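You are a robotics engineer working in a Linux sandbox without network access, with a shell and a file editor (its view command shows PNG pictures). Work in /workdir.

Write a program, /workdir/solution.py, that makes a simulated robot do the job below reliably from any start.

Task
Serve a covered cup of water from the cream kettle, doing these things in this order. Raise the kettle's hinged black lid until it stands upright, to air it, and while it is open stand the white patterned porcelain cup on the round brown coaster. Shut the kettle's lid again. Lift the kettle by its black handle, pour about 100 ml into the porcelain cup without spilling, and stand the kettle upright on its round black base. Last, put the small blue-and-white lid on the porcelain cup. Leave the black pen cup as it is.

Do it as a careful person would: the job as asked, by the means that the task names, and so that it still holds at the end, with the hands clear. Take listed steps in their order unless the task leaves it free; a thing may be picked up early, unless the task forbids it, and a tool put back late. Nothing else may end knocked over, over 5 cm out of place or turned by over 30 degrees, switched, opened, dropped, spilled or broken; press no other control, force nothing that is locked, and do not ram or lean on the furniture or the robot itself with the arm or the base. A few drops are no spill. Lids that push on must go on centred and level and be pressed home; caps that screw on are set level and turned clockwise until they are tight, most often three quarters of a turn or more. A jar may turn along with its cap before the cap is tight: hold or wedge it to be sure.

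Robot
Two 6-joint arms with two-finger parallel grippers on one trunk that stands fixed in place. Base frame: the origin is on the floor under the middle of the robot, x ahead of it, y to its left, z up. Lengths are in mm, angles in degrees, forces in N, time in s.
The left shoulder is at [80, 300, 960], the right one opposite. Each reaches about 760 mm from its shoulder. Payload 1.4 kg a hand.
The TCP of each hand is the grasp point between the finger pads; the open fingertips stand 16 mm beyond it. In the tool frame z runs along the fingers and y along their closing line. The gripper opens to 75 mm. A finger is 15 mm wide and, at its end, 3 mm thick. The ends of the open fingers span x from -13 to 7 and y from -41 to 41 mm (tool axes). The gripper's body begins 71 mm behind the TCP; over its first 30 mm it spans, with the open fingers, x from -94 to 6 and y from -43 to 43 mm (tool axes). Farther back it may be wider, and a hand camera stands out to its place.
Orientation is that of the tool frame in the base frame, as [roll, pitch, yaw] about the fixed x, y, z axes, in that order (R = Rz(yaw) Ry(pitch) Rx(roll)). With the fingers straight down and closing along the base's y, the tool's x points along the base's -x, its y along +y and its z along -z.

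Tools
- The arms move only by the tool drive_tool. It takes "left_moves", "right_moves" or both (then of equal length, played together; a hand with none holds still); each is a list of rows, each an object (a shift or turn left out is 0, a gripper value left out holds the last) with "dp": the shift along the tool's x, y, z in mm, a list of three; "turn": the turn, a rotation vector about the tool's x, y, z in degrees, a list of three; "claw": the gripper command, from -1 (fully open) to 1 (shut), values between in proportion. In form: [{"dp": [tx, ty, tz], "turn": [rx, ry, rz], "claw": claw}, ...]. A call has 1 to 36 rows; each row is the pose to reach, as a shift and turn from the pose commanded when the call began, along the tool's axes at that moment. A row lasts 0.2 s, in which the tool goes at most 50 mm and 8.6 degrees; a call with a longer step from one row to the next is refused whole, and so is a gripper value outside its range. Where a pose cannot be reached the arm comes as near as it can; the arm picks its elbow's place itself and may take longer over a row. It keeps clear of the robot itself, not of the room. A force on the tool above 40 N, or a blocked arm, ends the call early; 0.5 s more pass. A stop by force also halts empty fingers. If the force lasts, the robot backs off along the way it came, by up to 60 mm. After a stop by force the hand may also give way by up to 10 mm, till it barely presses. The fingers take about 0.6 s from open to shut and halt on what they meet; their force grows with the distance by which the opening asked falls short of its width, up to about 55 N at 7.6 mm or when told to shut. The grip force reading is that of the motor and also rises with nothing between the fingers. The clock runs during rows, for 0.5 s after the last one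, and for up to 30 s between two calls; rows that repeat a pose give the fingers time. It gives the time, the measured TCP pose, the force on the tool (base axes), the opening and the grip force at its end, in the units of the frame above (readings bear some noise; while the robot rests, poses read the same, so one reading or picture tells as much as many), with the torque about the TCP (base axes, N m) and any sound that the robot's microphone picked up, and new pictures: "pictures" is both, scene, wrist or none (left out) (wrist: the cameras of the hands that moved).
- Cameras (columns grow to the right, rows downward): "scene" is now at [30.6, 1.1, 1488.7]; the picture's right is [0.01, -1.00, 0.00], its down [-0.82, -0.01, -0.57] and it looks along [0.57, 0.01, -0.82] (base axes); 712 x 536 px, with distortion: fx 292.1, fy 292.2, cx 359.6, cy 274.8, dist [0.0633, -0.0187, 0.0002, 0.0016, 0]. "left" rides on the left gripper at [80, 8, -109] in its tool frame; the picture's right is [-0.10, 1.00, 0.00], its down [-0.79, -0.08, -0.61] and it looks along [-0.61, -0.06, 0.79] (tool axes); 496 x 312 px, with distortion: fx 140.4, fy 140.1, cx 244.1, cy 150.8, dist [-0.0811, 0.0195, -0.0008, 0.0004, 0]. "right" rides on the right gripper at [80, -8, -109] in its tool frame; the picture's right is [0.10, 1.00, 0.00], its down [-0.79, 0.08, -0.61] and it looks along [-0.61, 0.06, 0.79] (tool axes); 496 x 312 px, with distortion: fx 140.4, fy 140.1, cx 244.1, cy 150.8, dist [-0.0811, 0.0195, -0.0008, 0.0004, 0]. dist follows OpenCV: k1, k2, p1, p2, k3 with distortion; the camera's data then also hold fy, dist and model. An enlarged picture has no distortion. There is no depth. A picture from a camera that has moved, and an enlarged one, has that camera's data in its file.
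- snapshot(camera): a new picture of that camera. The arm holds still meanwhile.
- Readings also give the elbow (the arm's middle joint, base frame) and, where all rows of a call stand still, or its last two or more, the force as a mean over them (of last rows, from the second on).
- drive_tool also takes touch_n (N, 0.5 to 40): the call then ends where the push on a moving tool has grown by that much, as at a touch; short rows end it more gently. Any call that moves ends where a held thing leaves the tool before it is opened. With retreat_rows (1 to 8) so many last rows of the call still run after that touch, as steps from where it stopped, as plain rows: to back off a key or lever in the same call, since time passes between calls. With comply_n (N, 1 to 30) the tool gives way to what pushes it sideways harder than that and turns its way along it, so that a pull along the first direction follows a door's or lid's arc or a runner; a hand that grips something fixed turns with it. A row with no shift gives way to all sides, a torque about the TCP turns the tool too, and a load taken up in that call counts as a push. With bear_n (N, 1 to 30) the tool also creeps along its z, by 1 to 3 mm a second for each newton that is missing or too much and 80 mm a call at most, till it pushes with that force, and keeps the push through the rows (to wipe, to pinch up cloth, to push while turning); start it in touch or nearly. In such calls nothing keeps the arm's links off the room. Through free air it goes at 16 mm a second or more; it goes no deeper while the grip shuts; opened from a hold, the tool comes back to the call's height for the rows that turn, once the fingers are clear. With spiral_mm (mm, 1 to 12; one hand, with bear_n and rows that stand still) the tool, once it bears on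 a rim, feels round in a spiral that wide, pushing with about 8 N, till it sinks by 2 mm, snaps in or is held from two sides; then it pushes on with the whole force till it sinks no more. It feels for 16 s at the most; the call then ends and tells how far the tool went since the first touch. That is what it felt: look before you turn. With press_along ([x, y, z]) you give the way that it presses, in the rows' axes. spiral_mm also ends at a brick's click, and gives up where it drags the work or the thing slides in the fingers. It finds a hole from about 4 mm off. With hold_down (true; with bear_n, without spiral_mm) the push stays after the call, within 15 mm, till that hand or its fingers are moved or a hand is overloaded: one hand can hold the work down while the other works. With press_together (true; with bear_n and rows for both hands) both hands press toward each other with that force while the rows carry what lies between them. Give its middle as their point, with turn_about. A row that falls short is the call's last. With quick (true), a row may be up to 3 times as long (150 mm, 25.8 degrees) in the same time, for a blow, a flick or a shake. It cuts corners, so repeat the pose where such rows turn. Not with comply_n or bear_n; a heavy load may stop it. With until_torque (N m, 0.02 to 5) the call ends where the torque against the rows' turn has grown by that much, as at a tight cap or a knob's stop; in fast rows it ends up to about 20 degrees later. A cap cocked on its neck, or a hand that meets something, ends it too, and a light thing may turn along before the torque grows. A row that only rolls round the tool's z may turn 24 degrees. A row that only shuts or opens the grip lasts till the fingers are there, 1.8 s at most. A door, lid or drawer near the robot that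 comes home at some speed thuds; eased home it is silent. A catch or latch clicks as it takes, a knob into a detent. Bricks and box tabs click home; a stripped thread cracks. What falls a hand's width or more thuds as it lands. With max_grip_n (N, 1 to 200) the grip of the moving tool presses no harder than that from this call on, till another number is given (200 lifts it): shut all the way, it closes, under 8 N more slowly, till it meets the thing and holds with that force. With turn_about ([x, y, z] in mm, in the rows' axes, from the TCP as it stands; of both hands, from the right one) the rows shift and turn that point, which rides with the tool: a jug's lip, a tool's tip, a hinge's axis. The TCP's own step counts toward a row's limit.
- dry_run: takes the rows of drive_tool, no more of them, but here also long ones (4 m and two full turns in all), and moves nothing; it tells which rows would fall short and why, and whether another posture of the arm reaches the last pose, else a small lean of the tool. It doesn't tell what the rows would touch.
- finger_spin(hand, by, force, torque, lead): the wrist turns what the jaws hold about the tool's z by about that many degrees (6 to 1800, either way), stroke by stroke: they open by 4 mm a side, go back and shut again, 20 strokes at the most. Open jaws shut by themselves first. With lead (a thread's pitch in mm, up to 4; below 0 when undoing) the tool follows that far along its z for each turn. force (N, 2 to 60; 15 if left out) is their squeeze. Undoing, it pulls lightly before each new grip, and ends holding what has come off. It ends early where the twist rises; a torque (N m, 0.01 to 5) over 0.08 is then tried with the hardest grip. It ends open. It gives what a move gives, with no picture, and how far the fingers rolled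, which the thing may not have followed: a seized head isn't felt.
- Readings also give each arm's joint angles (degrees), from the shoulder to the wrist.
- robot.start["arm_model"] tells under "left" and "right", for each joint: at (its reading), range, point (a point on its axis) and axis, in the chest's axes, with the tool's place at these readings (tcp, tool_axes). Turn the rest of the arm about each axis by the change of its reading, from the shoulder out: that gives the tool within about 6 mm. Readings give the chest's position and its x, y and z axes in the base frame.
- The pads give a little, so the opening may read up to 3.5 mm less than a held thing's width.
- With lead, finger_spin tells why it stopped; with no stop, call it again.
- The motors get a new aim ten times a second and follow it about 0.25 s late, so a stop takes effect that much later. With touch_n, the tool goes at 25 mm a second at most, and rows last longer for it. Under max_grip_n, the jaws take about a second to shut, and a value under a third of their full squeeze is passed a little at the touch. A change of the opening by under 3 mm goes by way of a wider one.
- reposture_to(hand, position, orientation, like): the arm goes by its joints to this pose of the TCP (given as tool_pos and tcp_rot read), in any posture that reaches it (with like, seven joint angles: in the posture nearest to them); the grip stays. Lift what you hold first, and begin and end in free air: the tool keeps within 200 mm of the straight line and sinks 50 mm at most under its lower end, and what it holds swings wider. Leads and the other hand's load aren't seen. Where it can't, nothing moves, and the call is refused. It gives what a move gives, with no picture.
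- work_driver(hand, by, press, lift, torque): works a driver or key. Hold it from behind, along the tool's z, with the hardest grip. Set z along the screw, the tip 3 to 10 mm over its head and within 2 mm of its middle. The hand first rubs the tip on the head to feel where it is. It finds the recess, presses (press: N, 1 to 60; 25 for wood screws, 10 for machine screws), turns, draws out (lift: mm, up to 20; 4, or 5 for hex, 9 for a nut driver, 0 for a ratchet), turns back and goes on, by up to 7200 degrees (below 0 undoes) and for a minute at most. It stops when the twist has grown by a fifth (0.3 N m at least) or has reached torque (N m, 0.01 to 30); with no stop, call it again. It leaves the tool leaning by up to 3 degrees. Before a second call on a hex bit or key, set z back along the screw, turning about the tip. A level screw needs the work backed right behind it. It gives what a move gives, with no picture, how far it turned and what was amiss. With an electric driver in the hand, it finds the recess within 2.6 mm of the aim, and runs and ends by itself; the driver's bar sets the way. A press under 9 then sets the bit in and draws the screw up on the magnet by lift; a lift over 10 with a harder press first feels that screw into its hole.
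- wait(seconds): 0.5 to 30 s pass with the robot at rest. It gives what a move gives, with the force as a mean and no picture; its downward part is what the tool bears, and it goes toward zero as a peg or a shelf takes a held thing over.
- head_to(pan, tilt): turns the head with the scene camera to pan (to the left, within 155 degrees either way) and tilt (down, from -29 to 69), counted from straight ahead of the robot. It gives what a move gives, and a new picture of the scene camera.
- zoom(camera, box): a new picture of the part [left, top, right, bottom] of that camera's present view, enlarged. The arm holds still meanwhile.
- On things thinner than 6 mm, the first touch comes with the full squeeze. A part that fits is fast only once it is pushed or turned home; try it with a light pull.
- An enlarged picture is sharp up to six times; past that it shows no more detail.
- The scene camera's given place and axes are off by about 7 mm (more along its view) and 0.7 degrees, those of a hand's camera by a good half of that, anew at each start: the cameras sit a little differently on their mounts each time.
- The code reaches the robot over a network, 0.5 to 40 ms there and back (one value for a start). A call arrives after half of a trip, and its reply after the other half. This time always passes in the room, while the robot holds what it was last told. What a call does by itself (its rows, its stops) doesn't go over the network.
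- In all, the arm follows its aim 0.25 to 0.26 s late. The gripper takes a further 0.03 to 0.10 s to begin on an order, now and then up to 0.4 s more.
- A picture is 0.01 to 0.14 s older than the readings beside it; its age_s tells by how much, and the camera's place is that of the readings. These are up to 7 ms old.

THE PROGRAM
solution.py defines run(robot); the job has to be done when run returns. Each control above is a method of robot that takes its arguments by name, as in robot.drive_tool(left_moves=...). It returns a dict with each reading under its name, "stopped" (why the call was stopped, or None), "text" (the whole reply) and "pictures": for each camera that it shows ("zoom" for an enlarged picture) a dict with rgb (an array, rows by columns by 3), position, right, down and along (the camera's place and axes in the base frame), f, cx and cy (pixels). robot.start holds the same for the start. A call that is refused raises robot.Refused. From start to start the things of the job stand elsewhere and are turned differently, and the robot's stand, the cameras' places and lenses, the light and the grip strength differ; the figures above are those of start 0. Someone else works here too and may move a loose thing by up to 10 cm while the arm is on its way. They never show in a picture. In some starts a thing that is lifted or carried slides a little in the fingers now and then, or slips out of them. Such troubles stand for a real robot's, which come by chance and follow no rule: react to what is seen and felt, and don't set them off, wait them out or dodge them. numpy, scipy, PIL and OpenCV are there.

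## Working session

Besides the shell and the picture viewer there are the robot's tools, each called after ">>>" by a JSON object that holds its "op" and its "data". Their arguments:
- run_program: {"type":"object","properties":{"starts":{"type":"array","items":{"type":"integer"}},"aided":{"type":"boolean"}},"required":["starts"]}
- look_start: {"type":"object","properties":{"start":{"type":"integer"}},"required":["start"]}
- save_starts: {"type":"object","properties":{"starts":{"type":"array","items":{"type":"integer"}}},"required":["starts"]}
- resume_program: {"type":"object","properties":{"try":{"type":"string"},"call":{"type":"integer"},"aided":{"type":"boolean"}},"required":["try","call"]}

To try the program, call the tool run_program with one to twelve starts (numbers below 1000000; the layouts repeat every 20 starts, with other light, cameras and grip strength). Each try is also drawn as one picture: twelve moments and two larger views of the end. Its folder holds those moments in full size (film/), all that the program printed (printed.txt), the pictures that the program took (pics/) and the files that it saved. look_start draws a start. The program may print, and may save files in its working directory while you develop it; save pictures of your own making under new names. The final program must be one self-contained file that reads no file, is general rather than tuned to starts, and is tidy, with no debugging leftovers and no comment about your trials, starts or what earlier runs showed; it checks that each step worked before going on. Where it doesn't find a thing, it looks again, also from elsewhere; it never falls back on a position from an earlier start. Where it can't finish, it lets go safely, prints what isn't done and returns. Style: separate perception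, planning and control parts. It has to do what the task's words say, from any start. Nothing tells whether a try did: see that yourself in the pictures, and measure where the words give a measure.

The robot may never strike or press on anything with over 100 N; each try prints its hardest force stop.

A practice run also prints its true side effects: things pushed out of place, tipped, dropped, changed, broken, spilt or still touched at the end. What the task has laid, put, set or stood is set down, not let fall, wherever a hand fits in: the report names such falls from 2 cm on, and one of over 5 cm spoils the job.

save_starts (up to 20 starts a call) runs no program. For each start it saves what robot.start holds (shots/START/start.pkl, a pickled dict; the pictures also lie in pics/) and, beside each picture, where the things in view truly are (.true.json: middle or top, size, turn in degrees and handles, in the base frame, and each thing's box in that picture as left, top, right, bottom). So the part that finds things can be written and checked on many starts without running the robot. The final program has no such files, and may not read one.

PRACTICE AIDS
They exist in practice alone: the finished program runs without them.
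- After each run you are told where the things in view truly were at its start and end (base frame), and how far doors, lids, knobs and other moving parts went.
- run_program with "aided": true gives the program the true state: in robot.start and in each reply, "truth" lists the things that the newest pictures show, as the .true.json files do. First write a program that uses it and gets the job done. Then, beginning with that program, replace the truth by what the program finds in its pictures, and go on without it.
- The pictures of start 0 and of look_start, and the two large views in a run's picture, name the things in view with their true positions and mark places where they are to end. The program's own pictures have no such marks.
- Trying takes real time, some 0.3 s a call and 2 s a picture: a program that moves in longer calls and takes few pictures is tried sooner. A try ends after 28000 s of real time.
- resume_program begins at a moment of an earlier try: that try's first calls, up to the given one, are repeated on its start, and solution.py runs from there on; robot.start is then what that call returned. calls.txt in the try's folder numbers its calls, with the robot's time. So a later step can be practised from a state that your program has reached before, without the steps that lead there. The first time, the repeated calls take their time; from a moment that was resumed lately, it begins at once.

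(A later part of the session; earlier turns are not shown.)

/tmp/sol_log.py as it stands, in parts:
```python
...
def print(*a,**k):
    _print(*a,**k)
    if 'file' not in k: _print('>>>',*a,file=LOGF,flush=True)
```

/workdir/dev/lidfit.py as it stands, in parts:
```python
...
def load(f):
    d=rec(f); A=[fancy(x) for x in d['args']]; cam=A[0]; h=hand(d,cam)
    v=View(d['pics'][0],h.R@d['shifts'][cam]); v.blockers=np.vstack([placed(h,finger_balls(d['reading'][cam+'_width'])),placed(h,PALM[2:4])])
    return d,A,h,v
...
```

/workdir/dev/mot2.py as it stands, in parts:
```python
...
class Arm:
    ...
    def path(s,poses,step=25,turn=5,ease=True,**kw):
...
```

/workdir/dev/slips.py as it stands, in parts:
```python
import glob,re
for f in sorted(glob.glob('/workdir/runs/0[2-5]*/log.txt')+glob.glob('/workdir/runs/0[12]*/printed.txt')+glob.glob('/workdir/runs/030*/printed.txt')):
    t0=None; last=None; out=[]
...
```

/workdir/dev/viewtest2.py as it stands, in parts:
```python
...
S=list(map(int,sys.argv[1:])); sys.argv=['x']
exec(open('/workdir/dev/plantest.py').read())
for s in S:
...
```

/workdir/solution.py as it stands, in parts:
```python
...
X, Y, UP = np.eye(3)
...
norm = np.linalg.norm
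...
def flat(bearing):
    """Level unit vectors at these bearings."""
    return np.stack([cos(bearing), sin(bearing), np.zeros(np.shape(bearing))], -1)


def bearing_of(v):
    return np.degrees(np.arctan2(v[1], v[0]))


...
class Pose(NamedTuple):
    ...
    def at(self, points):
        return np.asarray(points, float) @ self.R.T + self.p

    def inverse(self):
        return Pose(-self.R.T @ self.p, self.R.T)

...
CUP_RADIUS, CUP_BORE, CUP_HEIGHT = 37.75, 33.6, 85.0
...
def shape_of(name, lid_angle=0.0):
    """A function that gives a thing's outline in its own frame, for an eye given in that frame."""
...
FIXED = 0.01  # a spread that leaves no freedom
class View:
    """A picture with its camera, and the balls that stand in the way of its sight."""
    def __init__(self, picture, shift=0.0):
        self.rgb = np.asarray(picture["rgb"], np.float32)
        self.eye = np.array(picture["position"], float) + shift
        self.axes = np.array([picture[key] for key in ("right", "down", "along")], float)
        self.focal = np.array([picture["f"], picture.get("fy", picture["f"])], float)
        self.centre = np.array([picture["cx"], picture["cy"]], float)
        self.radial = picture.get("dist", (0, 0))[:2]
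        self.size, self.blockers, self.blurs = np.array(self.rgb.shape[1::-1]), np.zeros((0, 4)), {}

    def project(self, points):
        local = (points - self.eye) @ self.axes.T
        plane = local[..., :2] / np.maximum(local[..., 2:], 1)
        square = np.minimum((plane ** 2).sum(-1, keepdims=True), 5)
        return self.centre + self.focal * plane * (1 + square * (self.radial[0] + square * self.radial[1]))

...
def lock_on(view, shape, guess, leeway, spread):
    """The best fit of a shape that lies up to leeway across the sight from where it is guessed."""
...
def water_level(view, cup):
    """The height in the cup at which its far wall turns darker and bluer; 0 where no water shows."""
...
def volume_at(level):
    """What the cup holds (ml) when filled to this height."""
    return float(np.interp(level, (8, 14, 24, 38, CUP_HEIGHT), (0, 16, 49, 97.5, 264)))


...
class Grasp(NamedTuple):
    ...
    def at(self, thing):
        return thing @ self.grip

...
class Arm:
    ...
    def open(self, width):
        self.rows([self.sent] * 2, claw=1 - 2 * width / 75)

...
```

>>> {"op": "run_program", "data": {"starts": [444,447,452,451,454,455,456,457,459,440,441,448]}}

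```text
start 444: the program ran to its end; ended at 403 s after 463 calls; force stops 0; side effects: none; picture: runs/067_start444/film.png
truly, at the start (base frame, mm): kettle lid middle [661.0, 167.0, 979.0], turned to -0.0 degrees (shut 0.0, open 82.0); porcelain cup middle [634.0, -179.0, 823.0], turned -77.0 degrees; coaster middle [550.0, -30.0, 784.0], turned -90.0 degrees; kettle middle [660.0, 139.0, 878.0], turned -90.0 degrees; kettle base top [750.0, -10.0, 797.0], turned 90.0 degrees; cup lid middle [500.0, -150.0, 796.0], turned 4.0 degrees; pen cup middle [565.0, -335.0, 836.0], turned -90.0 degrees; notebook middle [565.0, -385.0, 783.0], turned -90.0 degrees; kettle switch middle [563.0, 115.0, 802.0], turned to -0.0 degrees (shut 0.0, open 14.0); brass windmill middle [685.0, -450.0, 921.0], turned -125.0 degrees; windmill rotor middle [672.0, -441.0, 1011.0], turned to 0.0 degrees (shut 0.0, open 360.0); envelope middle [501.0, 609.0, 790.0], turned -110.0 degrees; envelope middle [500.0, 611.0, 794.0], turned -105.0 degrees; receipt pad middle [498.0, 613.0, 798.0], turned -98.0 degrees; paper stack middle [634.0, 615.0, 784.0], turned -93.0 degrees; tissue roll middle [655.0, 662.0, 839.0], turned -90.0 degrees
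truly, at the end (base frame, mm): kettle lid middle [744.0, -16.0, 995.0], turned to -0.0 degrees (shut 0.0, open 82.0); porcelain cup middle [551.0, -29.0, 830.0], turned -60.0 degrees; coaster middle [550.0, -30.0, 784.0], turned -90.0 degrees; kettle middle [722.0, -33.0, 894.0], turned -141.0 degrees; cup lid middle [551.0, -26.0, 889.0], turned 15.0 degrees; pen cup middle [565.0, -335.0, 836.0], turned -90.0 degrees; notebook middle [565.0, -385.0, 783.0], turned -90.0 degrees; receipt pad middle [498.0, 613.0, 798.0], turned -98.0 degrees; envelope middle [500.0, 611.0, 794.0], turned -105.0 degrees; envelope middle [501.0, 609.0, 790.0], turned -110.0 degrees; windmill rotor middle [672.0, -441.0, 1011.0], turned to 0.0 degrees (shut 0.0, open 360.0)
truly, parts that move: kettle lid turns from 0 (shut) to 82 (open) degrees: -0 at the start, -0 to 82 on the way, -0 at the end; kettle switch turns from 0 (shut) to 14 (open) degrees: -0 at the start, -0 to -0 on the way, 0 at the end; windmill rotor turns from 0 (shut) to 360 (open) degrees: 0 at the start, 0 to 0 on the way, 0 at the end; right top desk drawer slides from 0 (shut) to 360 (open) mm: 0 at the start, 0 to 0 on the way, 0 at the end; remote cooler key slides from 0 (shut) to 3 (open) mm: -0 at the start, -0 to -0 on the way, -0 at the end
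Done: the covered cup holds about 106 ml.

start 447: the program ran to its end; ended at 388 s after 439 calls; force stops 0; side effects: none; picture: runs/067_start447/film.png
truly, at the start (base frame, mm): kettle lid middle [711.0, 267.0, 979.0], turned to -0.0 degrees (shut 0.0, open 82.0); porcelain cup middle [729.0, -81.0, 823.0], turned 67.0 degrees; coaster middle [529.0, 158.0, 784.0], turned -3.0 degrees; kettle middle [710.0, 239.0, 878.0], turned -90.0 degrees; kettle base top [800.0, 90.0, 797.0], turned 90.0 degrees; cup lid middle [553.0, -68.0, 796.0], turned -113.0 degrees; pen cup middle [615.0, -235.0, 836.0], turned -90.0 degrees; notebook middle [615.0, -285.0, 783.0], turned -90.0 degrees; kettle switch middle [613.0, 215.0, 802.0], turned to -0.0 degrees (shut 0.0, open 14.0); brass windmill middle [735.0, -350.0, 921.0], turned -125.0 degrees; windmill rotor middle [722.0, -341.0, 1011.0], turned to 0.0 degrees (shut 0.0, open 360.0); envelope middle [551.0, 709.0, 790.0], turned -110.0 degrees; envelope middle [550.0, 711.0, 794.0], turned -105.0 degrees; receipt pad middle [548.0, 713.0, 798.0], turned -98.0 degrees
truly, at the end (base frame, mm): kettle lid middle [793.0, 89.0, 995.0], turned to -0.0 degrees (shut 0.0, open 82.0); porcelain cup middle [529.0, 160.0, 830.0], turned 103.0 degrees; coaster middle [529.0, 158.0, 784.0], turned -3.0 degrees; kettle middle [772.0, 71.0, 894.0], turned -139.0 degrees; cup lid middle [530.0, 160.0, 889.0], turned -93.0 degrees
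truly, parts that move: kettle lid turns from 0 (shut) to 82 (open) degrees: -0 at the start, -0 to 82 on the way, -0 at the end; kettle switch turns from 0 (shut) to 14 (open) degrees: -0 at the start, -0 to -0 on the way, 0 at the end; windmill rotor turns from 0 (shut) to 360 (open) degrees: 0 at the start, 0 to 0 on the way, 0 at the end; remote cooler key slides from 0 (shut) to 3 (open) mm: -0 at the start, -0 to -0 on the way, -0 at the end; right top desk drawer slides from 0 (shut) to 360 (open) mm: 0 at the start, 0 to 0 on the way, 0 at the end
Done: the covered cup holds about 103 ml.

start 452: the program ran to its end; ended at 394 s after 469 calls; force stops 0; side effects: none; picture: runs/067_start452/film.png
truly, at the start (base frame, mm): kettle lid middle [535.0, -89.0, 979.0], turned to -0.0 degrees (shut 0.0, open 82.0); porcelain cup middle [503.0, -275.0, 823.0], turned -73.0 degrees; coaster middle [351.0, -244.0, 784.0], turned 88.0 degrees; kettle middle [535.0, -61.0, 878.0], turned 91.0 degrees; kettle base top [724.0, -219.0, 797.0], turned -88.0 degrees; cup lid middle [340.0, -372.0, 796.0], turned 104.0 degrees; receipt pad middle [348.0, 413.0, 798.0], turned -98.0 degrees; envelope middle [350.0, 411.0, 794.0], turned -105.0 degrees; envelope middle [351.0, 409.0, 790.0], turned -110.0 degrees; paper stack middle [484.0, 415.0, 784.0], turned -93.0 degrees; tissue roll middle [505.0, 462.0, 839.0], turned -90.0 degrees; pen cup middle [415.0, -535.0, 836.0], turned -90.0 degrees; balm bottle middle [665.0, 350.0, 832.0], turned -90.0 degrees; desk thermometer middle [685.0, 309.0, 908.0], turned -89.0 degrees; notebook middle [415.0, -585.0, 783.0], turned -90.0 degrees; bull figurine middle [717.0, 234.0, 862.0], turned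 -80.0 degrees
truly, at the end (base frame, mm): kettle lid middle [717.0, -214.0, 995.0], turned to -0.0 degrees (shut 0.0, open 82.0); porcelain cup middle [353.0, -243.0, 830.0], turned -71.0 degrees; coaster middle [351.0, -244.0, 784.0], turned 88.0 degrees; kettle middle [718.0, -186.0, 894.0], turned 90.0 degrees; cup lid middle [354.0, -241.0, 889.0], turned 129.0 degrees; receipt pad middle [348.0, 413.0, 798.0], turned -98.0 degrees; envelope middle [350.0, 411.0, 794.0], turned -105.0 degrees; envelope middle [351.0, 409.0, 790.0], turned -110.0 degrees; pen cup middle [415.0, -535.0, 836.0], turned -90.0 degrees; top plastic drawer middle [426.0, 653.0, 973.0], slid to 0.0 (shut 0.0, open 220.0); tissue roll middle [505.0, 462.0, 839.0], turned -90.0 degrees; drawer tower middle [435.0, 653.0, 915.0], turned -90.0 degrees; paper stack middle [484.0, 415.0, 784.0], turned -93.0 degrees; gold foil board middle [450.0, 668.0, 1051.0], turned -87.0 degrees; middle plastic drawer middle [426.0, 653.0, 890.0], slid to 0.0 (shut 0.0, open 220.0); notebook middle [415.0, -585.0, 783.0], turned -90.0 degrees
truly, parts that move: kettle lid turns from 0 (shut) to 82 (open) degrees: -0 at the start, -0 to 82 on the way, -0 at the end; top plastic drawer slides from 0 (shut) to 220 (open) mm: 0 at the start, 0 to 0 on the way, 0 at the end; middle plastic drawer slides from 0 (shut) to 220 (open) mm: 0 at the start, 0 to 0 on the way, 0 at the end; kettle switch turns from 0 (shut) to 14 (open) degrees: -0 at the start, -0 to -0 on the way, 0 at the end; windmill rotor turns from 0 (shut) to 360 (open) degrees: 0 at the start, 0 to 0 on the way, 0 at the end
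While trying to pour the water: there is no way to reach the base with this arm.
Done: the covered cup holds about 104 ml.

start 451: the program ran to its end; ended at 332 s after 397 calls; force stops 0; side effects: none; picture: runs/067_start451/film.png
truly, at the start (base frame, mm): kettle lid middle [711.0, 67.0, 979.0], turned to -0.0 degrees (shut 0.0, open 82.0); porcelain cup middle [676.0, -264.0, 823.0], turned -173.0 degrees; coaster middle [539.0, -68.0, 784.0], turned 97.0 degrees; kettle middle [710.0, 39.0, 878.0], turned -90.0 degrees; kettle base top [800.0, -110.0, 797.0], turned 90.0 degrees; cup lid middle [550.0, -194.0, 796.0], turned 86.0 degrees; pen cup middle [615.0, -435.0, 836.0], turned -90.0 degrees; receipt pad middle [548.0, 513.0, 798.0], turned -98.0 degrees; envelope middle [550.0, 511.0, 794.0], turned -105.0 degrees; envelope middle [551.0, 509.0, 790.0], turned -110.0 degrees; notebook middle [615.0, -485.0, 783.0], turned -90.0 degrees; kettle switch middle [613.0, 15.0, 802.0], turned to -0.0 degrees (shut 0.0, open 14.0); paper stack middle [684.0, 515.0, 784.0], turned -93.0 degrees; tissue roll middle [705.0, 562.0, 839.0], turned -90.0 degrees; brass windmill middle [735.0, -550.0, 921.0], turned -125.0 degrees; windmill rotor middle [722.0, -541.0, 1011.0], turned to 0.0 degrees (shut 0.0, open 360.0)
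truly, at the end (base frame, mm): kettle lid middle [796.0, -112.0, 995.0], turned to -0.0 degrees (shut 0.0, open 82.0); porcelain cup middle [542.0, -67.0, 830.0], turned -156.0 degrees; coaster middle [539.0, -68.0, 784.0], turned 97.0 degrees; kettle middle [786.0, -138.0, 894.0], turned -110.0 degrees; cup lid middle [545.0, -65.0, 889.0], turned 99.0 degrees; receipt pad middle [548.0, 513.0, 798.0], turned -98.0 degrees; envelope middle [550.0, 511.0, 794.0], turned -105.0 degrees; envelope middle [551.0, 509.0, 790.0], turned -110.0 degrees; pen cup middle [615.0, -435.0, 836.0], turned -90.0 degrees
truly, parts that move: kettle lid turns from 0 (shut) to 82 (open) degrees: -0 at the start, -0 to 82 on the way, -0 at the end; kettle switch turns from 0 (shut) to 14 (open) degrees: -0 at the start, -0 to -0 on the way, 0 at the end; windmill rotor turns from 0 (shut) to 360 (open) degrees: 0 at the start, 0 to 0 on the way, 0 at the end; right shallow desk drawer slides from 0 (shut) to 360 (open) mm: 0 at the start, 0 to 0 on the way, 0 at the end; right top desk drawer slides from 0 (shut) to 360 (open) mm: 0 at the start, 0 to 0 on the way, 0 at the end; remote cooler key slides from 0 (shut) to 3 (open) mm: -0 at the start, -0 to -0 on the way, -0 at the end
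While trying to shut the kettle's lid: the kettle is not to be seen.
Done: the covered cup holds about 91 ml.

start 454: the program ran to its end; ended at 355 s after 419 calls; force stops 0; side effects: none; picture: runs/067_start454/film.png
truly, at the start (base frame, mm): kettle lid middle [711.0, 67.0, 979.0], turned to -0.0 degrees (shut 0.0, open 82.0); porcelain cup middle [765.0, -258.0, 823.0], turned 174.0 degrees; coaster middle [528.0, -121.0, 784.0], turned -142.0 degrees; kettle middle [710.0, 39.0, 878.0], turned -90.0 degrees; kettle base top [800.0, -110.0, 797.0], turned 90.0 degrees; cup lid middle [575.0, -276.0, 796.0], turned 7.0 degrees; pen cup middle [615.0, -435.0, 836.0], turned -90.0 degrees; receipt pad middle [548.0, 513.0, 798.0], turned -98.0 degrees; envelope middle [550.0, 511.0, 794.0], turned -105.0 degrees; envelope middle [551.0, 509.0, 790.0], turned -110.0 degrees; notebook middle [615.0, -485.0, 783.0], turned -90.0 degrees; kettle switch middle [613.0, 15.0, 802.0], turned to -0.0 degrees (shut 0.0, open 14.0); paper stack middle [684.0, 515.0, 784.0], turned -93.0 degrees; tissue roll middle [705.0, 562.0, 839.0], turned -90.0 degrees; brass windmill middle [735.0, -550.0, 921.0], turned -125.0 degrees; windmill rotor middle [722.0, -541.0, 1011.0], turned to 0.0 degrees (shut 0.0, open 360.0)
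truly, at the end (base frame, mm): kettle lid middle [796.0, -114.0, 995.0], turned to -0.0 degrees (shut 0.0, open 82.0); porcelain cup middle [532.0, -119.0, 830.0], turned -154.0 degrees; coaster middle [528.0, -121.0, 784.0], turned -142.0 degrees; kettle middle [785.0, -140.0, 894.0], turned -111.0 degrees; cup lid middle [533.0, -117.0, 889.0], turned 25.0 degrees; receipt pad middle [548.0, 513.0, 798.0], turned -98.0 degrees; envelope middle [550.0, 511.0, 794.0], turned -105.0 degrees; envelope middle [551.0, 509.0, 790.0], turned -110.0 degrees; pen cup middle [615.0, -435.0, 836.0], turned -90.0 degrees
truly, parts that move: kettle lid turns from 0 (shut) to 82 (open) degrees: -0 at the start, -0 to 82 on the way, -0 at the end; kettle switch turns from 0 (shut) to 14 (open) degrees: -0 at the start, -0 to -0 on the way, 0 at the end; windmill rotor turns from 0 (shut) to 360 (open) degrees: 0 at the start, 0 to 0 on the way, 0 at the end; right shallow desk drawer slides from 0 (shut) to 360 (open) mm: 0 at the start, 0 to 0 on the way, 0 at the end; remote cooler key slides from 0 (shut) to 3 (open) mm: -0 at the start, -0 to -0 on the way, -0 at the end; right top desk drawer slides from 0 (shut) to 360 (open) mm: 0 at the start, 0 to 0 on the way, 0 at the end
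Done: the covered cup holds about 93 ml.

start 455: the program ran to its end; ended at 347 s after 431 calls; force stops 0; side effects: none; picture: runs/067_start455/film.png
truly, at the start (base frame, mm): kettle lid middle [611.0, -33.0, 979.0], turned to -0.0 degrees (shut 0.0, open 82.0); porcelain cup middle [611.0, -368.0, 823.0], turned 142.0 degrees; coaster middle [443.0, -247.0, 784.0], turned -176.0 degrees; kettle middle [610.0, -61.0, 878.0], turned -90.0 degrees; kettle base top [828.0, -212.0, 797.0], turned -81.0 degrees; cup lid middle [438.0, -387.0, 796.0], turned -16.0 degrees; receipt pad middle [448.0, 413.0, 798.0], turned -98.0 degrees; envelope middle [450.0, 411.0, 794.0], turned -105.0 degrees; envelope middle [451.0, 409.0, 790.0], turned -110.0 degrees; paper stack middle [584.0, 415.0, 784.0], turned -93.0 degrees; kettle switch middle [513.0, -85.0, 802.0], turned to -0.0 degrees (shut 0.0, open 14.0); pen cup middle [515.0, -535.0, 836.0], turned -90.0 degrees; tissue roll middle [605.0, 462.0, 839.0], turned -90.0 degrees; notebook middle [515.0, -585.0, 783.0], turned -90.0 degrees; balm bottle middle [765.0, 350.0, 832.0], turned -90.0 degrees; middle plastic drawer middle [526.0, 653.0, 890.0], slid to 0.0 (shut 0.0, open 220.0)
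truly, at the end (base frame, mm): kettle lid middle [824.0, -215.0, 995.0], turned to -0.0 degrees (shut 0.0, open 82.0); porcelain cup middle [444.0, -246.0, 830.0], turned 158.0 degrees; coaster middle [443.0, -247.0, 784.0], turned -176.0 degrees; kettle middle [810.0, -239.0, 894.0], turned -120.0 degrees; cup lid middle [445.0, -246.0, 889.0], turned 5.0 degrees; receipt pad middle [448.0, 413.0, 798.0], turned -98.0 degrees; envelope middle [450.0, 411.0, 794.0], turned -105.0 degrees; envelope middle [451.0, 409.0, 790.0], turned -110.0 degrees; ribbon box middle [427.0, 690.0, 972.0], turned -88.0 degrees; pen cup middle [515.0, -535.0, 836.0], turned -90.0 degrees; top plastic drawer middle [526.0, 653.0, 973.0], slid to 0.0 (shut 0.0, open 220.0); ballpoint pen middle [482.0, 681.0, 879.0], turned -92.0 degrees; middle plastic drawer middle [526.0, 653.0, 890.0], slid to 0.0 (shut 0.0, open 220.0); drawer tower middle [535.0, 653.0, 915.0], turned -90.0 degrees; gold foil board middle [550.0, 668.0, 1051.0], turned -87.0 degrees; notebook middle [515.0, -585.0, 783.0], turned -90.0 degrees
truly, parts that move: kettle lid turns from 0 (shut) to 82 (open) degrees: -0 at the start, -0 to 82 on the way, -0 at the end; kettle switch turns from 0 (shut) to 14 (open) degrees: -0 at the start, -0 to -0 on the way, 0 at the end; middle plastic drawer slides from 0 (shut) to 220 (open) mm: 0 at the start, 0 to 0 on the way, 0 at the end; top plastic drawer slides from 0 (shut) to 220 (open) mm: 0 at the start, 0 to 0 on the way, 0 at the end; windmill rotor turns from 0 (shut) to 360 (open) degrees: 0 at the start, 0 to 0 on the way, 0 at the end; remote cooler key slides from 0 (shut) to 3 (open) mm: -0 at the start, -0 to -0 on the way, -0 at the end; remote warmer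 key slides from 0 (shut) to 3 (open) mm: -0 at the start, -0 to -0 on the way, -0 at the end; remote power key slides from 0 (shut) to 3 (open) mm: -0 at the start, -0 to -0 on the way, -0 at the end
While trying to stand the cup on the coaster: the cup has been moved.
Done: the covered cup holds about 93 ml.

start 456: the program ran to its end; ended at 352 s after 413 calls; force stops 0; side effects: none; picture: runs/067_start456/film.png
truly, at the start (base frame, mm): kettle lid middle [711.0, 67.0, 979.0], turned to -0.0 degrees (shut 0.0, open 82.0); porcelain cup middle [650.0, -262.0, 823.0], turned 7.0 degrees; coaster middle [554.0, -123.0, 784.0], turned 90.0 degrees; kettle middle [710.0, 39.0, 878.0], turned -90.0 degrees; kettle base top [800.0, -110.0, 797.0], turned 90.0 degrees; cup lid middle [541.0, -240.0, 796.0], turned -179.0 degrees; pen cup middle [615.0, -435.0, 836.0], turned -90.0 degrees; receipt pad middle [548.0, 513.0, 798.0], turned -98.0 degrees; envelope middle [550.0, 511.0, 794.0], turned -105.0 degrees; envelope middle [551.0, 509.0, 790.0], turned -110.0 degrees; notebook middle [615.0, -485.0, 783.0], turned -90.0 degrees; kettle switch middle [613.0, 15.0, 802.0], turned to -0.0 degrees (shut 0.0, open 14.0); paper stack middle [684.0, 515.0, 784.0], turned -93.0 degrees; tissue roll middle [705.0, 562.0, 839.0], turned -90.0 degrees; brass windmill middle [735.0, -550.0, 921.0], turned -125.0 degrees; windmill rotor middle [722.0, -541.0, 1011.0], turned to 0.0 degrees (shut 0.0, open 360.0)
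truly, at the end (base frame, mm): kettle lid middle [800.0, -113.0, 995.0], turned to -0.0 degrees (shut 0.0, open 82.0); porcelain cup middle [558.0, -120.0, 830.0], turned 21.0 degrees; coaster middle [554.0, -123.0, 784.0], turned 90.0 degrees; kettle middle [790.0, -139.0, 894.0], turned -110.0 degrees; cup lid middle [560.0, -119.0, 889.0], turned -166.0 degrees; receipt pad middle [548.0, 513.0, 798.0], turned -98.0 degrees; envelope middle [550.0, 511.0, 794.0], turned -105.0 degrees; envelope middle [551.0, 509.0, 790.0], turned -110.0 degrees; pen cup middle [615.0, -435.0, 836.0], turned -90.0 degrees
truly, parts that move: kettle lid turns from 0 (shut) to 82 (open) degrees: -0 at the start, -0 to 82 on the way, -0 at the end; kettle switch turns from 0 (shut) to 14 (open) degrees: -0 at the start, -0 to -0 on the way, 0 at the end; windmill rotor turns from 0 (shut) to 360 (open) degrees: 0 at the start, 0 to 0 on the way, 0 at the end; right shallow desk drawer slides from 0 (shut) to 360 (open) mm: 0 at the start, 0 to 0 on the way, 0 at the end; right top desk drawer slides from 0 (shut) to 360 (open) mm: 0 at the start, 0 to 0 on the way, 0 at the end; remote cooler key slides from 0 (shut) to 3 (open) mm: -0 at the start, -0 to -0 on the way, -0 at the end
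Done: the covered cup holds about 99 ml.

start 457: the program ran to its end; ended at 375 s after 420 calls; force stops 0; side effects: none; picture: runs/067_start457/film.png
truly, at the start (base frame, mm): kettle lid middle [661.0, 217.0, 979.0], turned to -0.0 degrees (shut 0.0, open 82.0); porcelain cup middle [643.0, -145.0, 823.0], turned -26.0 degrees; coaster middle [550.0, 20.0, 784.0], turned -90.0 degrees; kettle middle [660.0, 189.0, 878.0], turned -90.0 degrees; kettle base top [750.0, 40.0, 797.0], turned 90.0 degrees; cup lid middle [489.0, -133.0, 796.0], turned -20.0 degrees; pen cup middle [565.0, -285.0, 836.0], turned -90.0 degrees; notebook middle [565.0, -335.0, 783.0], turned -90.0 degrees; kettle switch middle [563.0, 165.0, 802.0], turned to -0.0 degrees (shut 0.0, open 14.0); brass windmill middle [685.0, -400.0, 921.0], turned -125.0 degrees; windmill rotor middle [672.0, -391.0, 1011.0], turned to 0.0 degrees (shut 0.0, open 360.0); envelope middle [501.0, 659.0, 790.0], turned -110.0 degrees; envelope middle [500.0, 661.0, 794.0], turned -105.0 degrees; receipt pad middle [498.0, 663.0, 798.0], turned -98.0 degrees; right top desk drawer middle [675.0, -295.0, 534.0], slid to 0.0 (shut 0.0, open 360.0); paper stack middle [634.0, 665.0, 784.0], turned -93.0 degrees
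truly, at the end (base frame, mm): kettle lid middle [743.0, 37.0, 995.0], turned to -0.0 degrees (shut 0.0, open 82.0); porcelain cup middle [556.0, 21.0, 830.0], turned -7.0 degrees; coaster middle [550.0, 20.0, 784.0], turned -90.0 degrees; kettle middle [724.0, 16.0, 894.0], turned -131.0 degrees; cup lid middle [558.0, 23.0, 889.0], turned -9.0 degrees; pen cup middle [565.0, -285.0, 836.0], turned -90.0 degrees; notebook middle [565.0, -335.0, 783.0], turned -90.0 degrees; windmill rotor middle [672.0, -391.0, 1011.0], turned to 0.0 degrees (shut 0.0, open 360.0); receipt pad middle [498.0, 663.0, 798.0], turned -98.0 degrees; envelope middle [500.0, 661.0, 794.0], turned -105.0 degrees; envelope middle [501.0, 659.0, 790.0], turned -110.0 degrees
truly, parts that move: kettle lid turns from 0 (shut) to 82 (open) degrees: -0 at the start, -0 to 82 on the way, -0 at the end; kettle switch turns from 0 (shut) to 14 (open) degrees: -0 at the start, -0 to -0 on the way, 0 at the end; windmill rotor turns from 0 (shut) to 360 (open) degrees: 0 at the start, 0 to 0 on the way, 0 at the end; right top desk drawer slides from 0 (shut) to 360 (open) mm: 0 at the start, 0 to 0 on the way, 0 at the end; remote cooler key slides from 0 (shut) to 3 (open) mm: -0 at the start, -0 to -0 on the way, -0 at the end
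Done: the covered cup holds about 98 ml.

start 459: the program ran to its end; ended at 336 s after 395 calls; force stops 0; side effects: none; picture: runs/067_start459/film.png
truly, at the start (base frame, mm): kettle lid middle [661.0, 117.0, 979.0], turned to -0.0 degrees (shut 0.0, open 82.0); porcelain cup middle [714.0, -247.0, 823.0], turned 152.0 degrees; coaster middle [550.0, -80.0, 784.0], turned -90.0 degrees; kettle middle [660.0, 89.0, 878.0], turned -90.0 degrees; kettle base top [750.0, -60.0, 797.0], turned 90.0 degrees; cup lid middle [482.0, -242.0, 796.0], turned -27.0 degrees; pen cup middle [565.0, -385.0, 836.0], turned -90.0 degrees; notebook middle [565.0, -435.0, 783.0], turned -90.0 degrees; receipt pad middle [498.0, 563.0, 798.0], turned -98.0 degrees; envelope middle [500.0, 561.0, 794.0], turned -105.0 degrees; envelope middle [501.0, 559.0, 790.0], turned -110.0 degrees; kettle switch middle [563.0, 65.0, 802.0], turned to -0.0 degrees (shut 0.0, open 14.0); brass windmill middle [685.0, -500.0, 921.0], turned -125.0 degrees; windmill rotor middle [672.0, -491.0, 1011.0], turned to 0.0 degrees (shut 0.0, open 360.0); paper stack middle [634.0, 565.0, 784.0], turned -93.0 degrees; tissue roll middle [655.0, 612.0, 839.0], turned -90.0 degrees
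truly, at the end (base frame, mm): kettle lid middle [747.0, -64.0, 995.0], turned to -0.0 degrees (shut 0.0, open 82.0); porcelain cup middle [556.0, -79.0, 830.0], turned 165.0 degrees; coaster middle [550.0, -80.0, 784.0], turned -90.0 degrees; kettle middle [746.0, -92.0, 894.0], turned -90.0 degrees; cup lid middle [557.0, -78.0, 889.0], turned -11.0 degrees; pen cup middle [565.0, -385.0, 836.0], turned -90.0 degrees; receipt pad middle [498.0, 563.0, 798.0], turned -98.0 degrees; envelope middle [500.0, 561.0, 794.0], turned -105.0 degrees; envelope middle [501.0, 559.0, 790.0], turned -110.0 degrees; notebook middle [565.0, -435.0, 783.0], turned -90.0 degrees; windmill rotor middle [672.0, -491.0, 1011.0], turned to 0.0 degrees (shut 0.0, open 360.0)
truly, parts that move: kettle lid turns from 0 (shut) to 82 (open) degrees: -0 at the start, -0 to 82 on the way, -0 at the end; kettle switch turns from 0 (shut) to 14 (open) degrees: -0 at the start, -0 to -0 on the way, 0 at the end; windmill rotor turns from 0 (shut) to 360 (open) degrees: 0 at the start, 0 to 0 on the way, 0 at the end; remote cooler key slides from 0 (shut) to 3 (open) mm: -0 at the start, -0 to -0 on the way, -0 at the end; right top desk drawer slides from 0 (shut) to 360 (open) mm: 0 at the start, 0 to 0 on the way, 0 at the end
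Done: the covered cup holds about 100 ml.

start 440: the program ran to its end; ended at 350 s after 397 calls; force stops 0; side effects: none; picture: runs/067_start440/film.png
truly, at the start (base frame, mm): kettle lid middle [711.0, 67.0, 979.0], turned to -0.0 degrees (shut 0.0, open 82.0); porcelain cup middle [737.0, -275.0, 823.0], turned -134.0 degrees; coaster middle [529.0, -86.0, 784.0], turned 170.0 degrees; kettle middle [710.0, 39.0, 878.0], turned -90.0 degrees; kettle base top [800.0, -110.0, 797.0], turned 90.0 degrees; cup lid middle [564.0, -292.0, 796.0], turned 179.0 degrees; pen cup middle [615.0, -435.0, 836.0], turned -90.0 degrees; receipt pad middle [548.0, 513.0, 798.0], turned -98.0 degrees; envelope middle [550.0, 511.0, 794.0], turned -105.0 degrees; envelope middle [551.0, 509.0, 790.0], turned -110.0 degrees; notebook middle [615.0, -485.0, 783.0], turned -90.0 degrees; kettle switch middle [613.0, 15.0, 802.0], turned to -0.0 degrees (shut 0.0, open 14.0); paper stack middle [684.0, 515.0, 784.0], turned -93.0 degrees; tissue roll middle [705.0, 562.0, 839.0], turned -90.0 degrees; brass windmill middle [735.0, -550.0, 921.0], turned -125.0 degrees; windmill rotor middle [722.0, -541.0, 1011.0], turned to 0.0 degrees (shut 0.0, open 360.0)
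truly, at the end (base frame, mm): kettle lid middle [796.0, -113.0, 995.0], turned to -0.0 degrees (shut 0.0, open 82.0); porcelain cup middle [536.0, -84.0, 830.0], turned -114.0 degrees; coaster middle [529.0, -86.0, 784.0], turned 170.0 degrees; kettle middle [785.0, -139.0, 894.0], turned -111.0 degrees; cup lid middle [537.0, -81.0, 889.0], turned -158.0 degrees; receipt pad middle [548.0, 513.0, 798.0], turned -98.0 degrees; envelope middle [550.0, 511.0, 794.0], turned -105.0 degrees; envelope middle [551.0, 509.0, 790.0], turned -110.0 degrees; pen cup middle [615.0, -435.0, 836.0], turned -90.0 degrees
truly, parts that move: kettle lid turns from 0 (shut) to 82 (open) degrees: -0 at the start, -0 to 82 on the way, -0 at the end; kettle switch turns from 0 (shut) to 14 (open) degrees: -0 at the start, -0 to -0 on the way, 0 at the end; windmill rotor turns from 0 (shut) to 360 (open) degrees: 0 at the start, 0 to 0 on the way, 0 at the end; remote cooler key slides from 0 (shut) to 3 (open) mm: -0 at the start, -0 to -0 on the way, -0 at the end; right top desk drawer slides from 0 (shut) to 360 (open) mm: 0 at the start, 0 to 0 on the way, 0 at the end
Done: the covered cup holds about 100 ml.

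start 441: the program ran to its end; ended at 341 s after 400 calls; force stops 0; side effects: none; picture: runs/067_start441/film.png
truly, at the start (base frame, mm): kettle lid middle [661.0, 67.0, 979.0], turned to -0.0 degrees (shut 0.0, open 82.0); porcelain cup middle [731.0, -277.0, 823.0], turned -78.0 degrees; coaster middle [556.0, -150.0, 784.0], turned -180.0 degrees; kettle middle [660.0, 39.0, 878.0], turned -90.0 degrees; kettle base top [750.0, -110.0, 797.0], turned 90.0 degrees; cup lid middle [473.0, -291.0, 796.0], turned -108.0 degrees; pen cup middle [565.0, -435.0, 836.0], turned -90.0 degrees; receipt pad middle [498.0, 513.0, 798.0], turned -98.0 degrees; envelope middle [500.0, 511.0, 794.0], turned -105.0 degrees; envelope middle [501.0, 509.0, 790.0], turned -110.0 degrees; notebook middle [565.0, -485.0, 783.0], turned -90.0 degrees; paper stack middle [634.0, 515.0, 784.0], turned -93.0 degrees; kettle switch middle [563.0, 15.0, 802.0], turned to -0.0 degrees (shut 0.0, open 14.0); tissue roll middle [655.0, 562.0, 839.0], turned -90.0 degrees; brass windmill middle [685.0, -550.0, 921.0], turned -125.0 degrees; windmill rotor middle [672.0, -541.0, 1011.0], turned to 0.0 degrees (shut 0.0, open 360.0)
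truly, at the end (base frame, mm): kettle lid middle [749.0, -112.0, 995.0], turned to -0.0 degrees (shut 0.0, open 82.0); porcelain cup middle [556.0, -144.0, 830.0], turned -65.0 degrees; coaster middle [556.0, -150.0, 784.0], turned -180.0 degrees; kettle middle [748.0, -140.0, 894.0], turned -90.0 degrees; cup lid middle [556.0, -145.0, 889.0], turned -92.0 degrees; receipt pad middle [498.0, 513.0, 798.0], turned -98.0 degrees; envelope middle [500.0, 511.0, 794.0], turned -105.0 degrees; envelope middle [501.0, 509.0, 790.0], turned -110.0 degrees; pen cup middle [565.0, -435.0, 836.0], turned -90.0 degrees; notebook middle [565.0, -485.0, 783.0], turned -90.0 degrees
truly, parts that move: kettle lid turns from 0 (shut) to 82 (open) degrees: -0 at the start, -0 to 82 on the way, -0 at the end; kettle switch turns from 0 (shut) to 14 (open) degrees: -0 at the start, -0 to -0 on the way, 0 at the end; windmill rotor turns from 0 (shut) to 360 (open) degrees: 0 at the start, 0 to 0 on the way, 0 at the end; remote cooler key slides from 0 (shut) to 3 (open) mm: -0 at the start, -0 to -0 on the way, -0 at the end; right top desk drawer slides from 0 (shut) to 360 (open) mm: 0 at the start, 0 to 0 on the way, 0 at the end
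Done: the covered cup holds about 102 ml.

start 448: the program ran to its end; ended at 424 s after 485 calls; force stops 0; side effects: none; picture: runs/067_start448/film.png
truly, at the start (base frame, mm): kettle lid middle [611.0, 367.0, 979.0], turned to -0.0 degrees (shut 0.0, open 82.0); porcelain cup middle [600.0, 15.0, 823.0], turned -70.0 degrees; coaster middle [500.0, 170.0, 784.0], turned -90.0 degrees; kettle middle [610.0, 339.0, 878.0], turned -90.0 degrees; kettle base top [826.0, 207.0, 797.0], turned -53.0 degrees; cup lid middle [486.0, 16.0, 796.0], turned -120.0 degrees; notebook middle [515.0, -185.0, 783.0], turned -90.0 degrees; pen cup middle [515.0, -135.0, 836.0], turned -90.0 degrees; brass windmill middle [635.0, -250.0, 921.0], turned -125.0 degrees; windmill rotor middle [622.0, -241.0, 1011.0], turned to 0.0 degrees (shut 0.0, open 360.0); receipt pad middle [448.0, 813.0, 798.0], turned -98.0 degrees; envelope middle [450.0, 811.0, 794.0], turned -105.0 degrees; envelope middle [451.0, 809.0, 790.0], turned -110.0 degrees; guardian lion middle [735.0, -354.0, 907.0], turned 2.0 degrees; right shallow desk drawer middle [635.0, -145.0, 661.0], slid to 0.0 (shut 0.0, open 360.0); sample album middle [775.0, -300.0, 807.0], turned -93.0 degrees
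truly, at the end (base frame, mm): kettle lid middle [819.0, 204.0, 995.0], turned to -0.0 degrees (shut 0.0, open 82.0); porcelain cup middle [505.0, 168.0, 830.0], turned -59.0 degrees; coaster middle [500.0, 170.0, 784.0], turned -90.0 degrees; kettle middle [797.0, 187.0, 894.0], turned -140.0 degrees; cup lid middle [507.0, 169.0, 889.0], turned -104.0 degrees; windmill rotor middle [622.0, -241.0, 1011.0], turned to 0.0 degrees (shut 0.0, open 360.0); notebook middle [515.0, -185.0, 783.0], turned -90.0 degrees; pen cup middle [515.0, -135.0, 836.0], turned -90.0 degrees
truly, parts that move: kettle lid turns from 0 (shut) to 82 (open) degrees: -0 at the start, -0 to 82 on the way, -0 at the end; windmill rotor turns from 0 (shut) to 360 (open) degrees: 0 at the start, 0 to 0 on the way, 0 at the end; right shallow desk drawer slides from 0 (shut) to 360 (open) mm: 0 at the start, 0 to 0 on the way, 0 at the end; kettle switch turns from 0 (shut) to 14 (open) degrees: -0 at the start, -0 to -0 on the way, 0 at the end; right top desk drawer slides from 0 (shut) to 360 (open) mm: 0 at the start, 0 to 0 on the way, 0 at the end; wide desk drawer slides from 0 (shut) to 320 (open) mm: 0 at the start, 0 to 0 on the way, 0 at the end; remote cooler key slides from 0 (shut) to 3 (open) mm: -0 at the start, -0 to -0 on the way, -0 at the end; remote warmer key slides from 0 (shut) to 3 (open) mm: -0 at the start, -0 to -0 on the way, -0 at the end
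Done: the covered cup holds about 110 ml.
```

```bash
cd /workdir && cat > dev/remeasure.py <<'E'
import sys,json,glob; sys.path.insert(0,'/workdir')
from solution import *
CUPS={444:(551,-29),447:(529,160),452:(353,-243),451:(542,-67),454:(532,-119),455:(444,-246),456:(558,-120),457:(556,21),459:(556,-79),440:(536,-84),441:(556,-144),448:(505,168)}
tiles=[]
for s,c in CUPS.items():
    run='/workdir/runs/067_start%d'%s; cup=Pose(np.array([*c,788.])); got=[]
    files=sorted(glob.glob(run+'/pics/*_zoom.json'))
    for f in files[-75:]:
        d=json.load(open(f))
        if d['position'][2]<1400 or d['f']<2200: continue
        d['rgb']=cv2.imread(f[:-4]+'png')[...,::-1].copy(); v=View(d)
        if norm(v.project(cup.p+42*UP)-v.size/2)>0.18*v.size[0]: continue
        fit=lock_on(v,shape_of('cup'),cup,21,(25,25,6,0.7,0.7,FIXED))
        if fit.score>0.85:
            lv=water_level(v,fit.pose); got.append((f.split('/')[-1][:3],round(lv,1),round(volume_at(lv))))
            if lv>0: keep=(d['rgb'],v,fit.pose,lv)
    print(s,open(run+'/printed.txt').read().split()[-2],got[-4:],flush=True)
    im,v,p,lv=keep; im=np.ascontiguousarray(im[...,::-1])
    eye=p.inverse().at(v.eye)
    for a in (-50,-25,0,25,50): cv2.circle(im,tuple(v.project(p.at(CUP_BORE*flat(bearing_of(-eye)+a)+lv*UP)).astype(int)),4,(0,0,255),-1)
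    im=cv2.resize(im,(320,240),interpolation=cv2.INTER_AREA); cv2.putText(im,'%d: %.0f ml'%(s,volume_at(lv)),(4,18),0,0.6,(0,255,255),2); tiles.append(im)
cv2.imwrite('/workdir/pics/levels.png',np.vstack([np.hstack(tiles[i:i+4]) for i in range(0,12,4)]))
E
cd /tmp && python3 /workdir/dev/remeasure.py
```

```text
444 106 [('445', 40.2, 105), ('447', 40.2, 105), ('470', 40.2, 105)]
447 103 [('228', 0.0, 0), ('418', 39.2, 102)]
452 104 [('280', 39.5, 103), ('366', 39.8, 104), ('444', 39.5, 103), ('474', 39.5, 103)]
451 91 [('291', 36.0, 91), ('374', 36.2, 91), ('376', 36.5, 92), ('400', 36.2, 91)]
454 93 [('302', 36.5, 92), ('394', 36.5, 92), ('396', 36.5, 92), ('418', 36.5, 92)]
455 93 [('305', 36.8, 93), ('410', 36.8, 93), ('412', 36.8, 93), ('434', 36.8, 93)]
456 99 [('305', 38.8, 100), ('392', 38.8, 100), ('394', 39.5, 103), ('417', 38.8, 100)]
457 98 [('395', 38.5, 99), ('397', 39.2, 102), ('423', 38.5, 99)]
459 100 []
440 100 [('289', 39.0, 101), ('366', 39.0, 101), ('369', 39.5, 103), ('395', 39.0, 101)]
441 102 [('293', 39.2, 102), ('378', 39.0, 101), ('380', 38.8, 100), ('402', 39.2, 102)]
448 110 [('465', 41.5, 110), ('467', 41.5, 110)]
```

View /workdir/pics/levels.png

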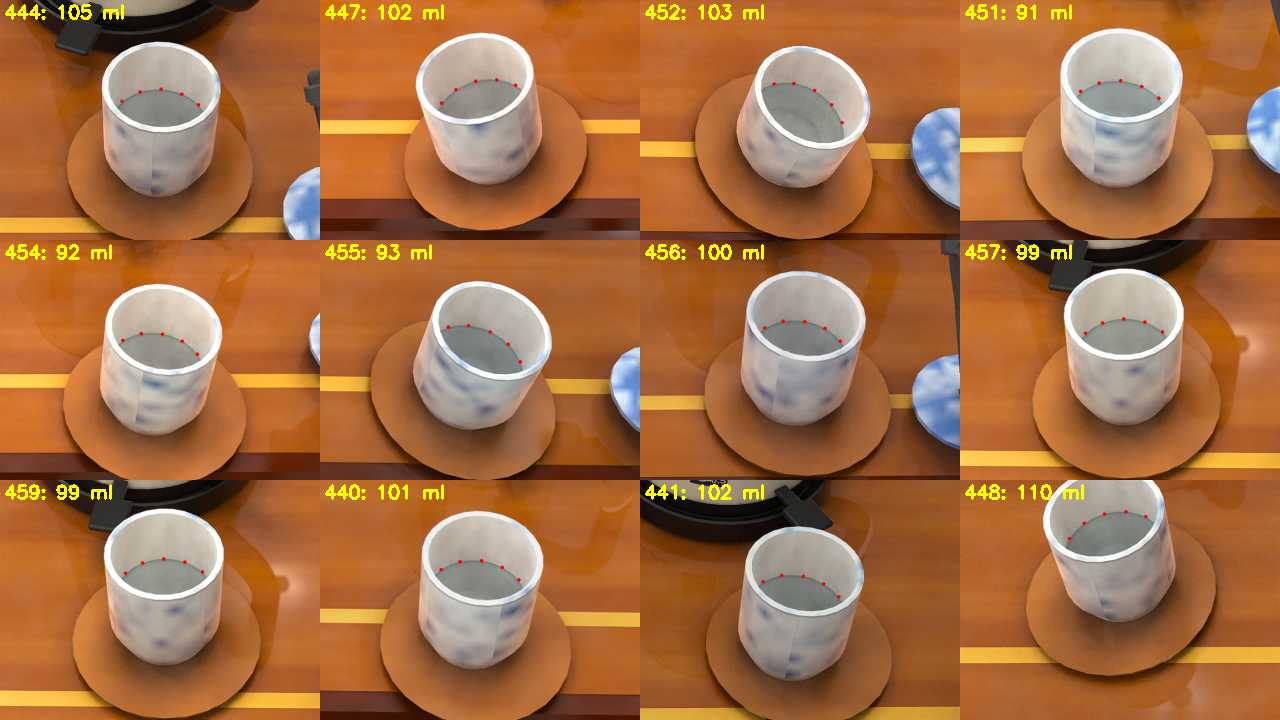

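View /workdir/runs/067_start448/film.png

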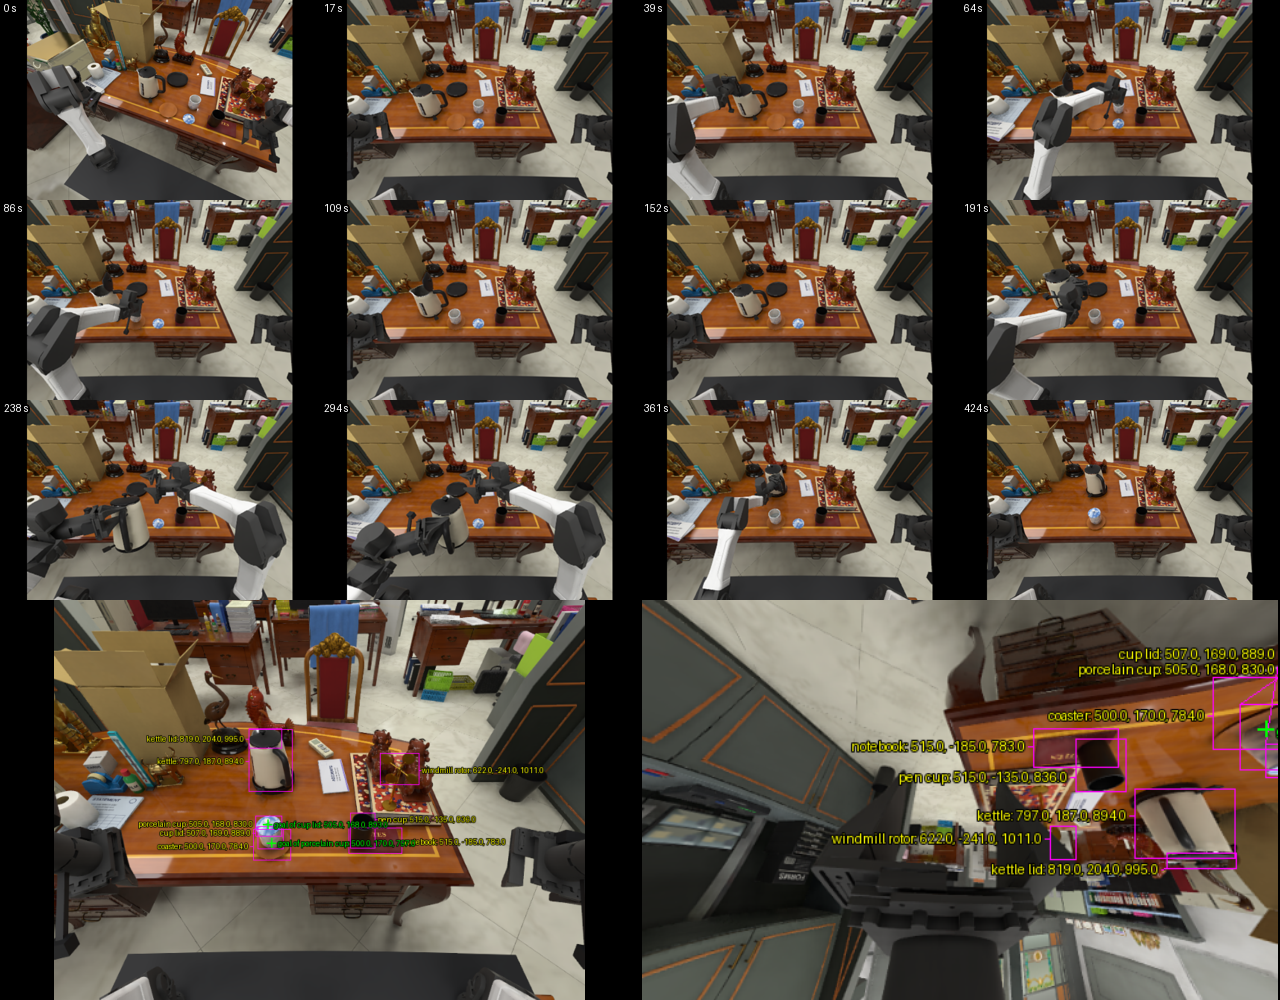

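```bash
cd /tmp && sed -e 's/^tiles=\[\]/tiles=[]; CUPS={459:CUPS[459]}/' -e 's/fit.score>0.85/fit.score>0.7/' -e "s#^cv2.imwrite.*#cv2.imwrite('/workdir/pics/levels459.png',tiles[0])#" /workdir/dev/remeasure.py > /tmp/rm459.py && python3 /tmp/rm459.py; md5sum /workdir/solution.py
```

```text
459 100 [('285', 33.5, 82), ('293', 37.0, 94), ('371', 37.2, 95), ('397', 37.2, 95)]
074542ea823630ef378529ddd32a9dc4  /workdir/solution.py
```

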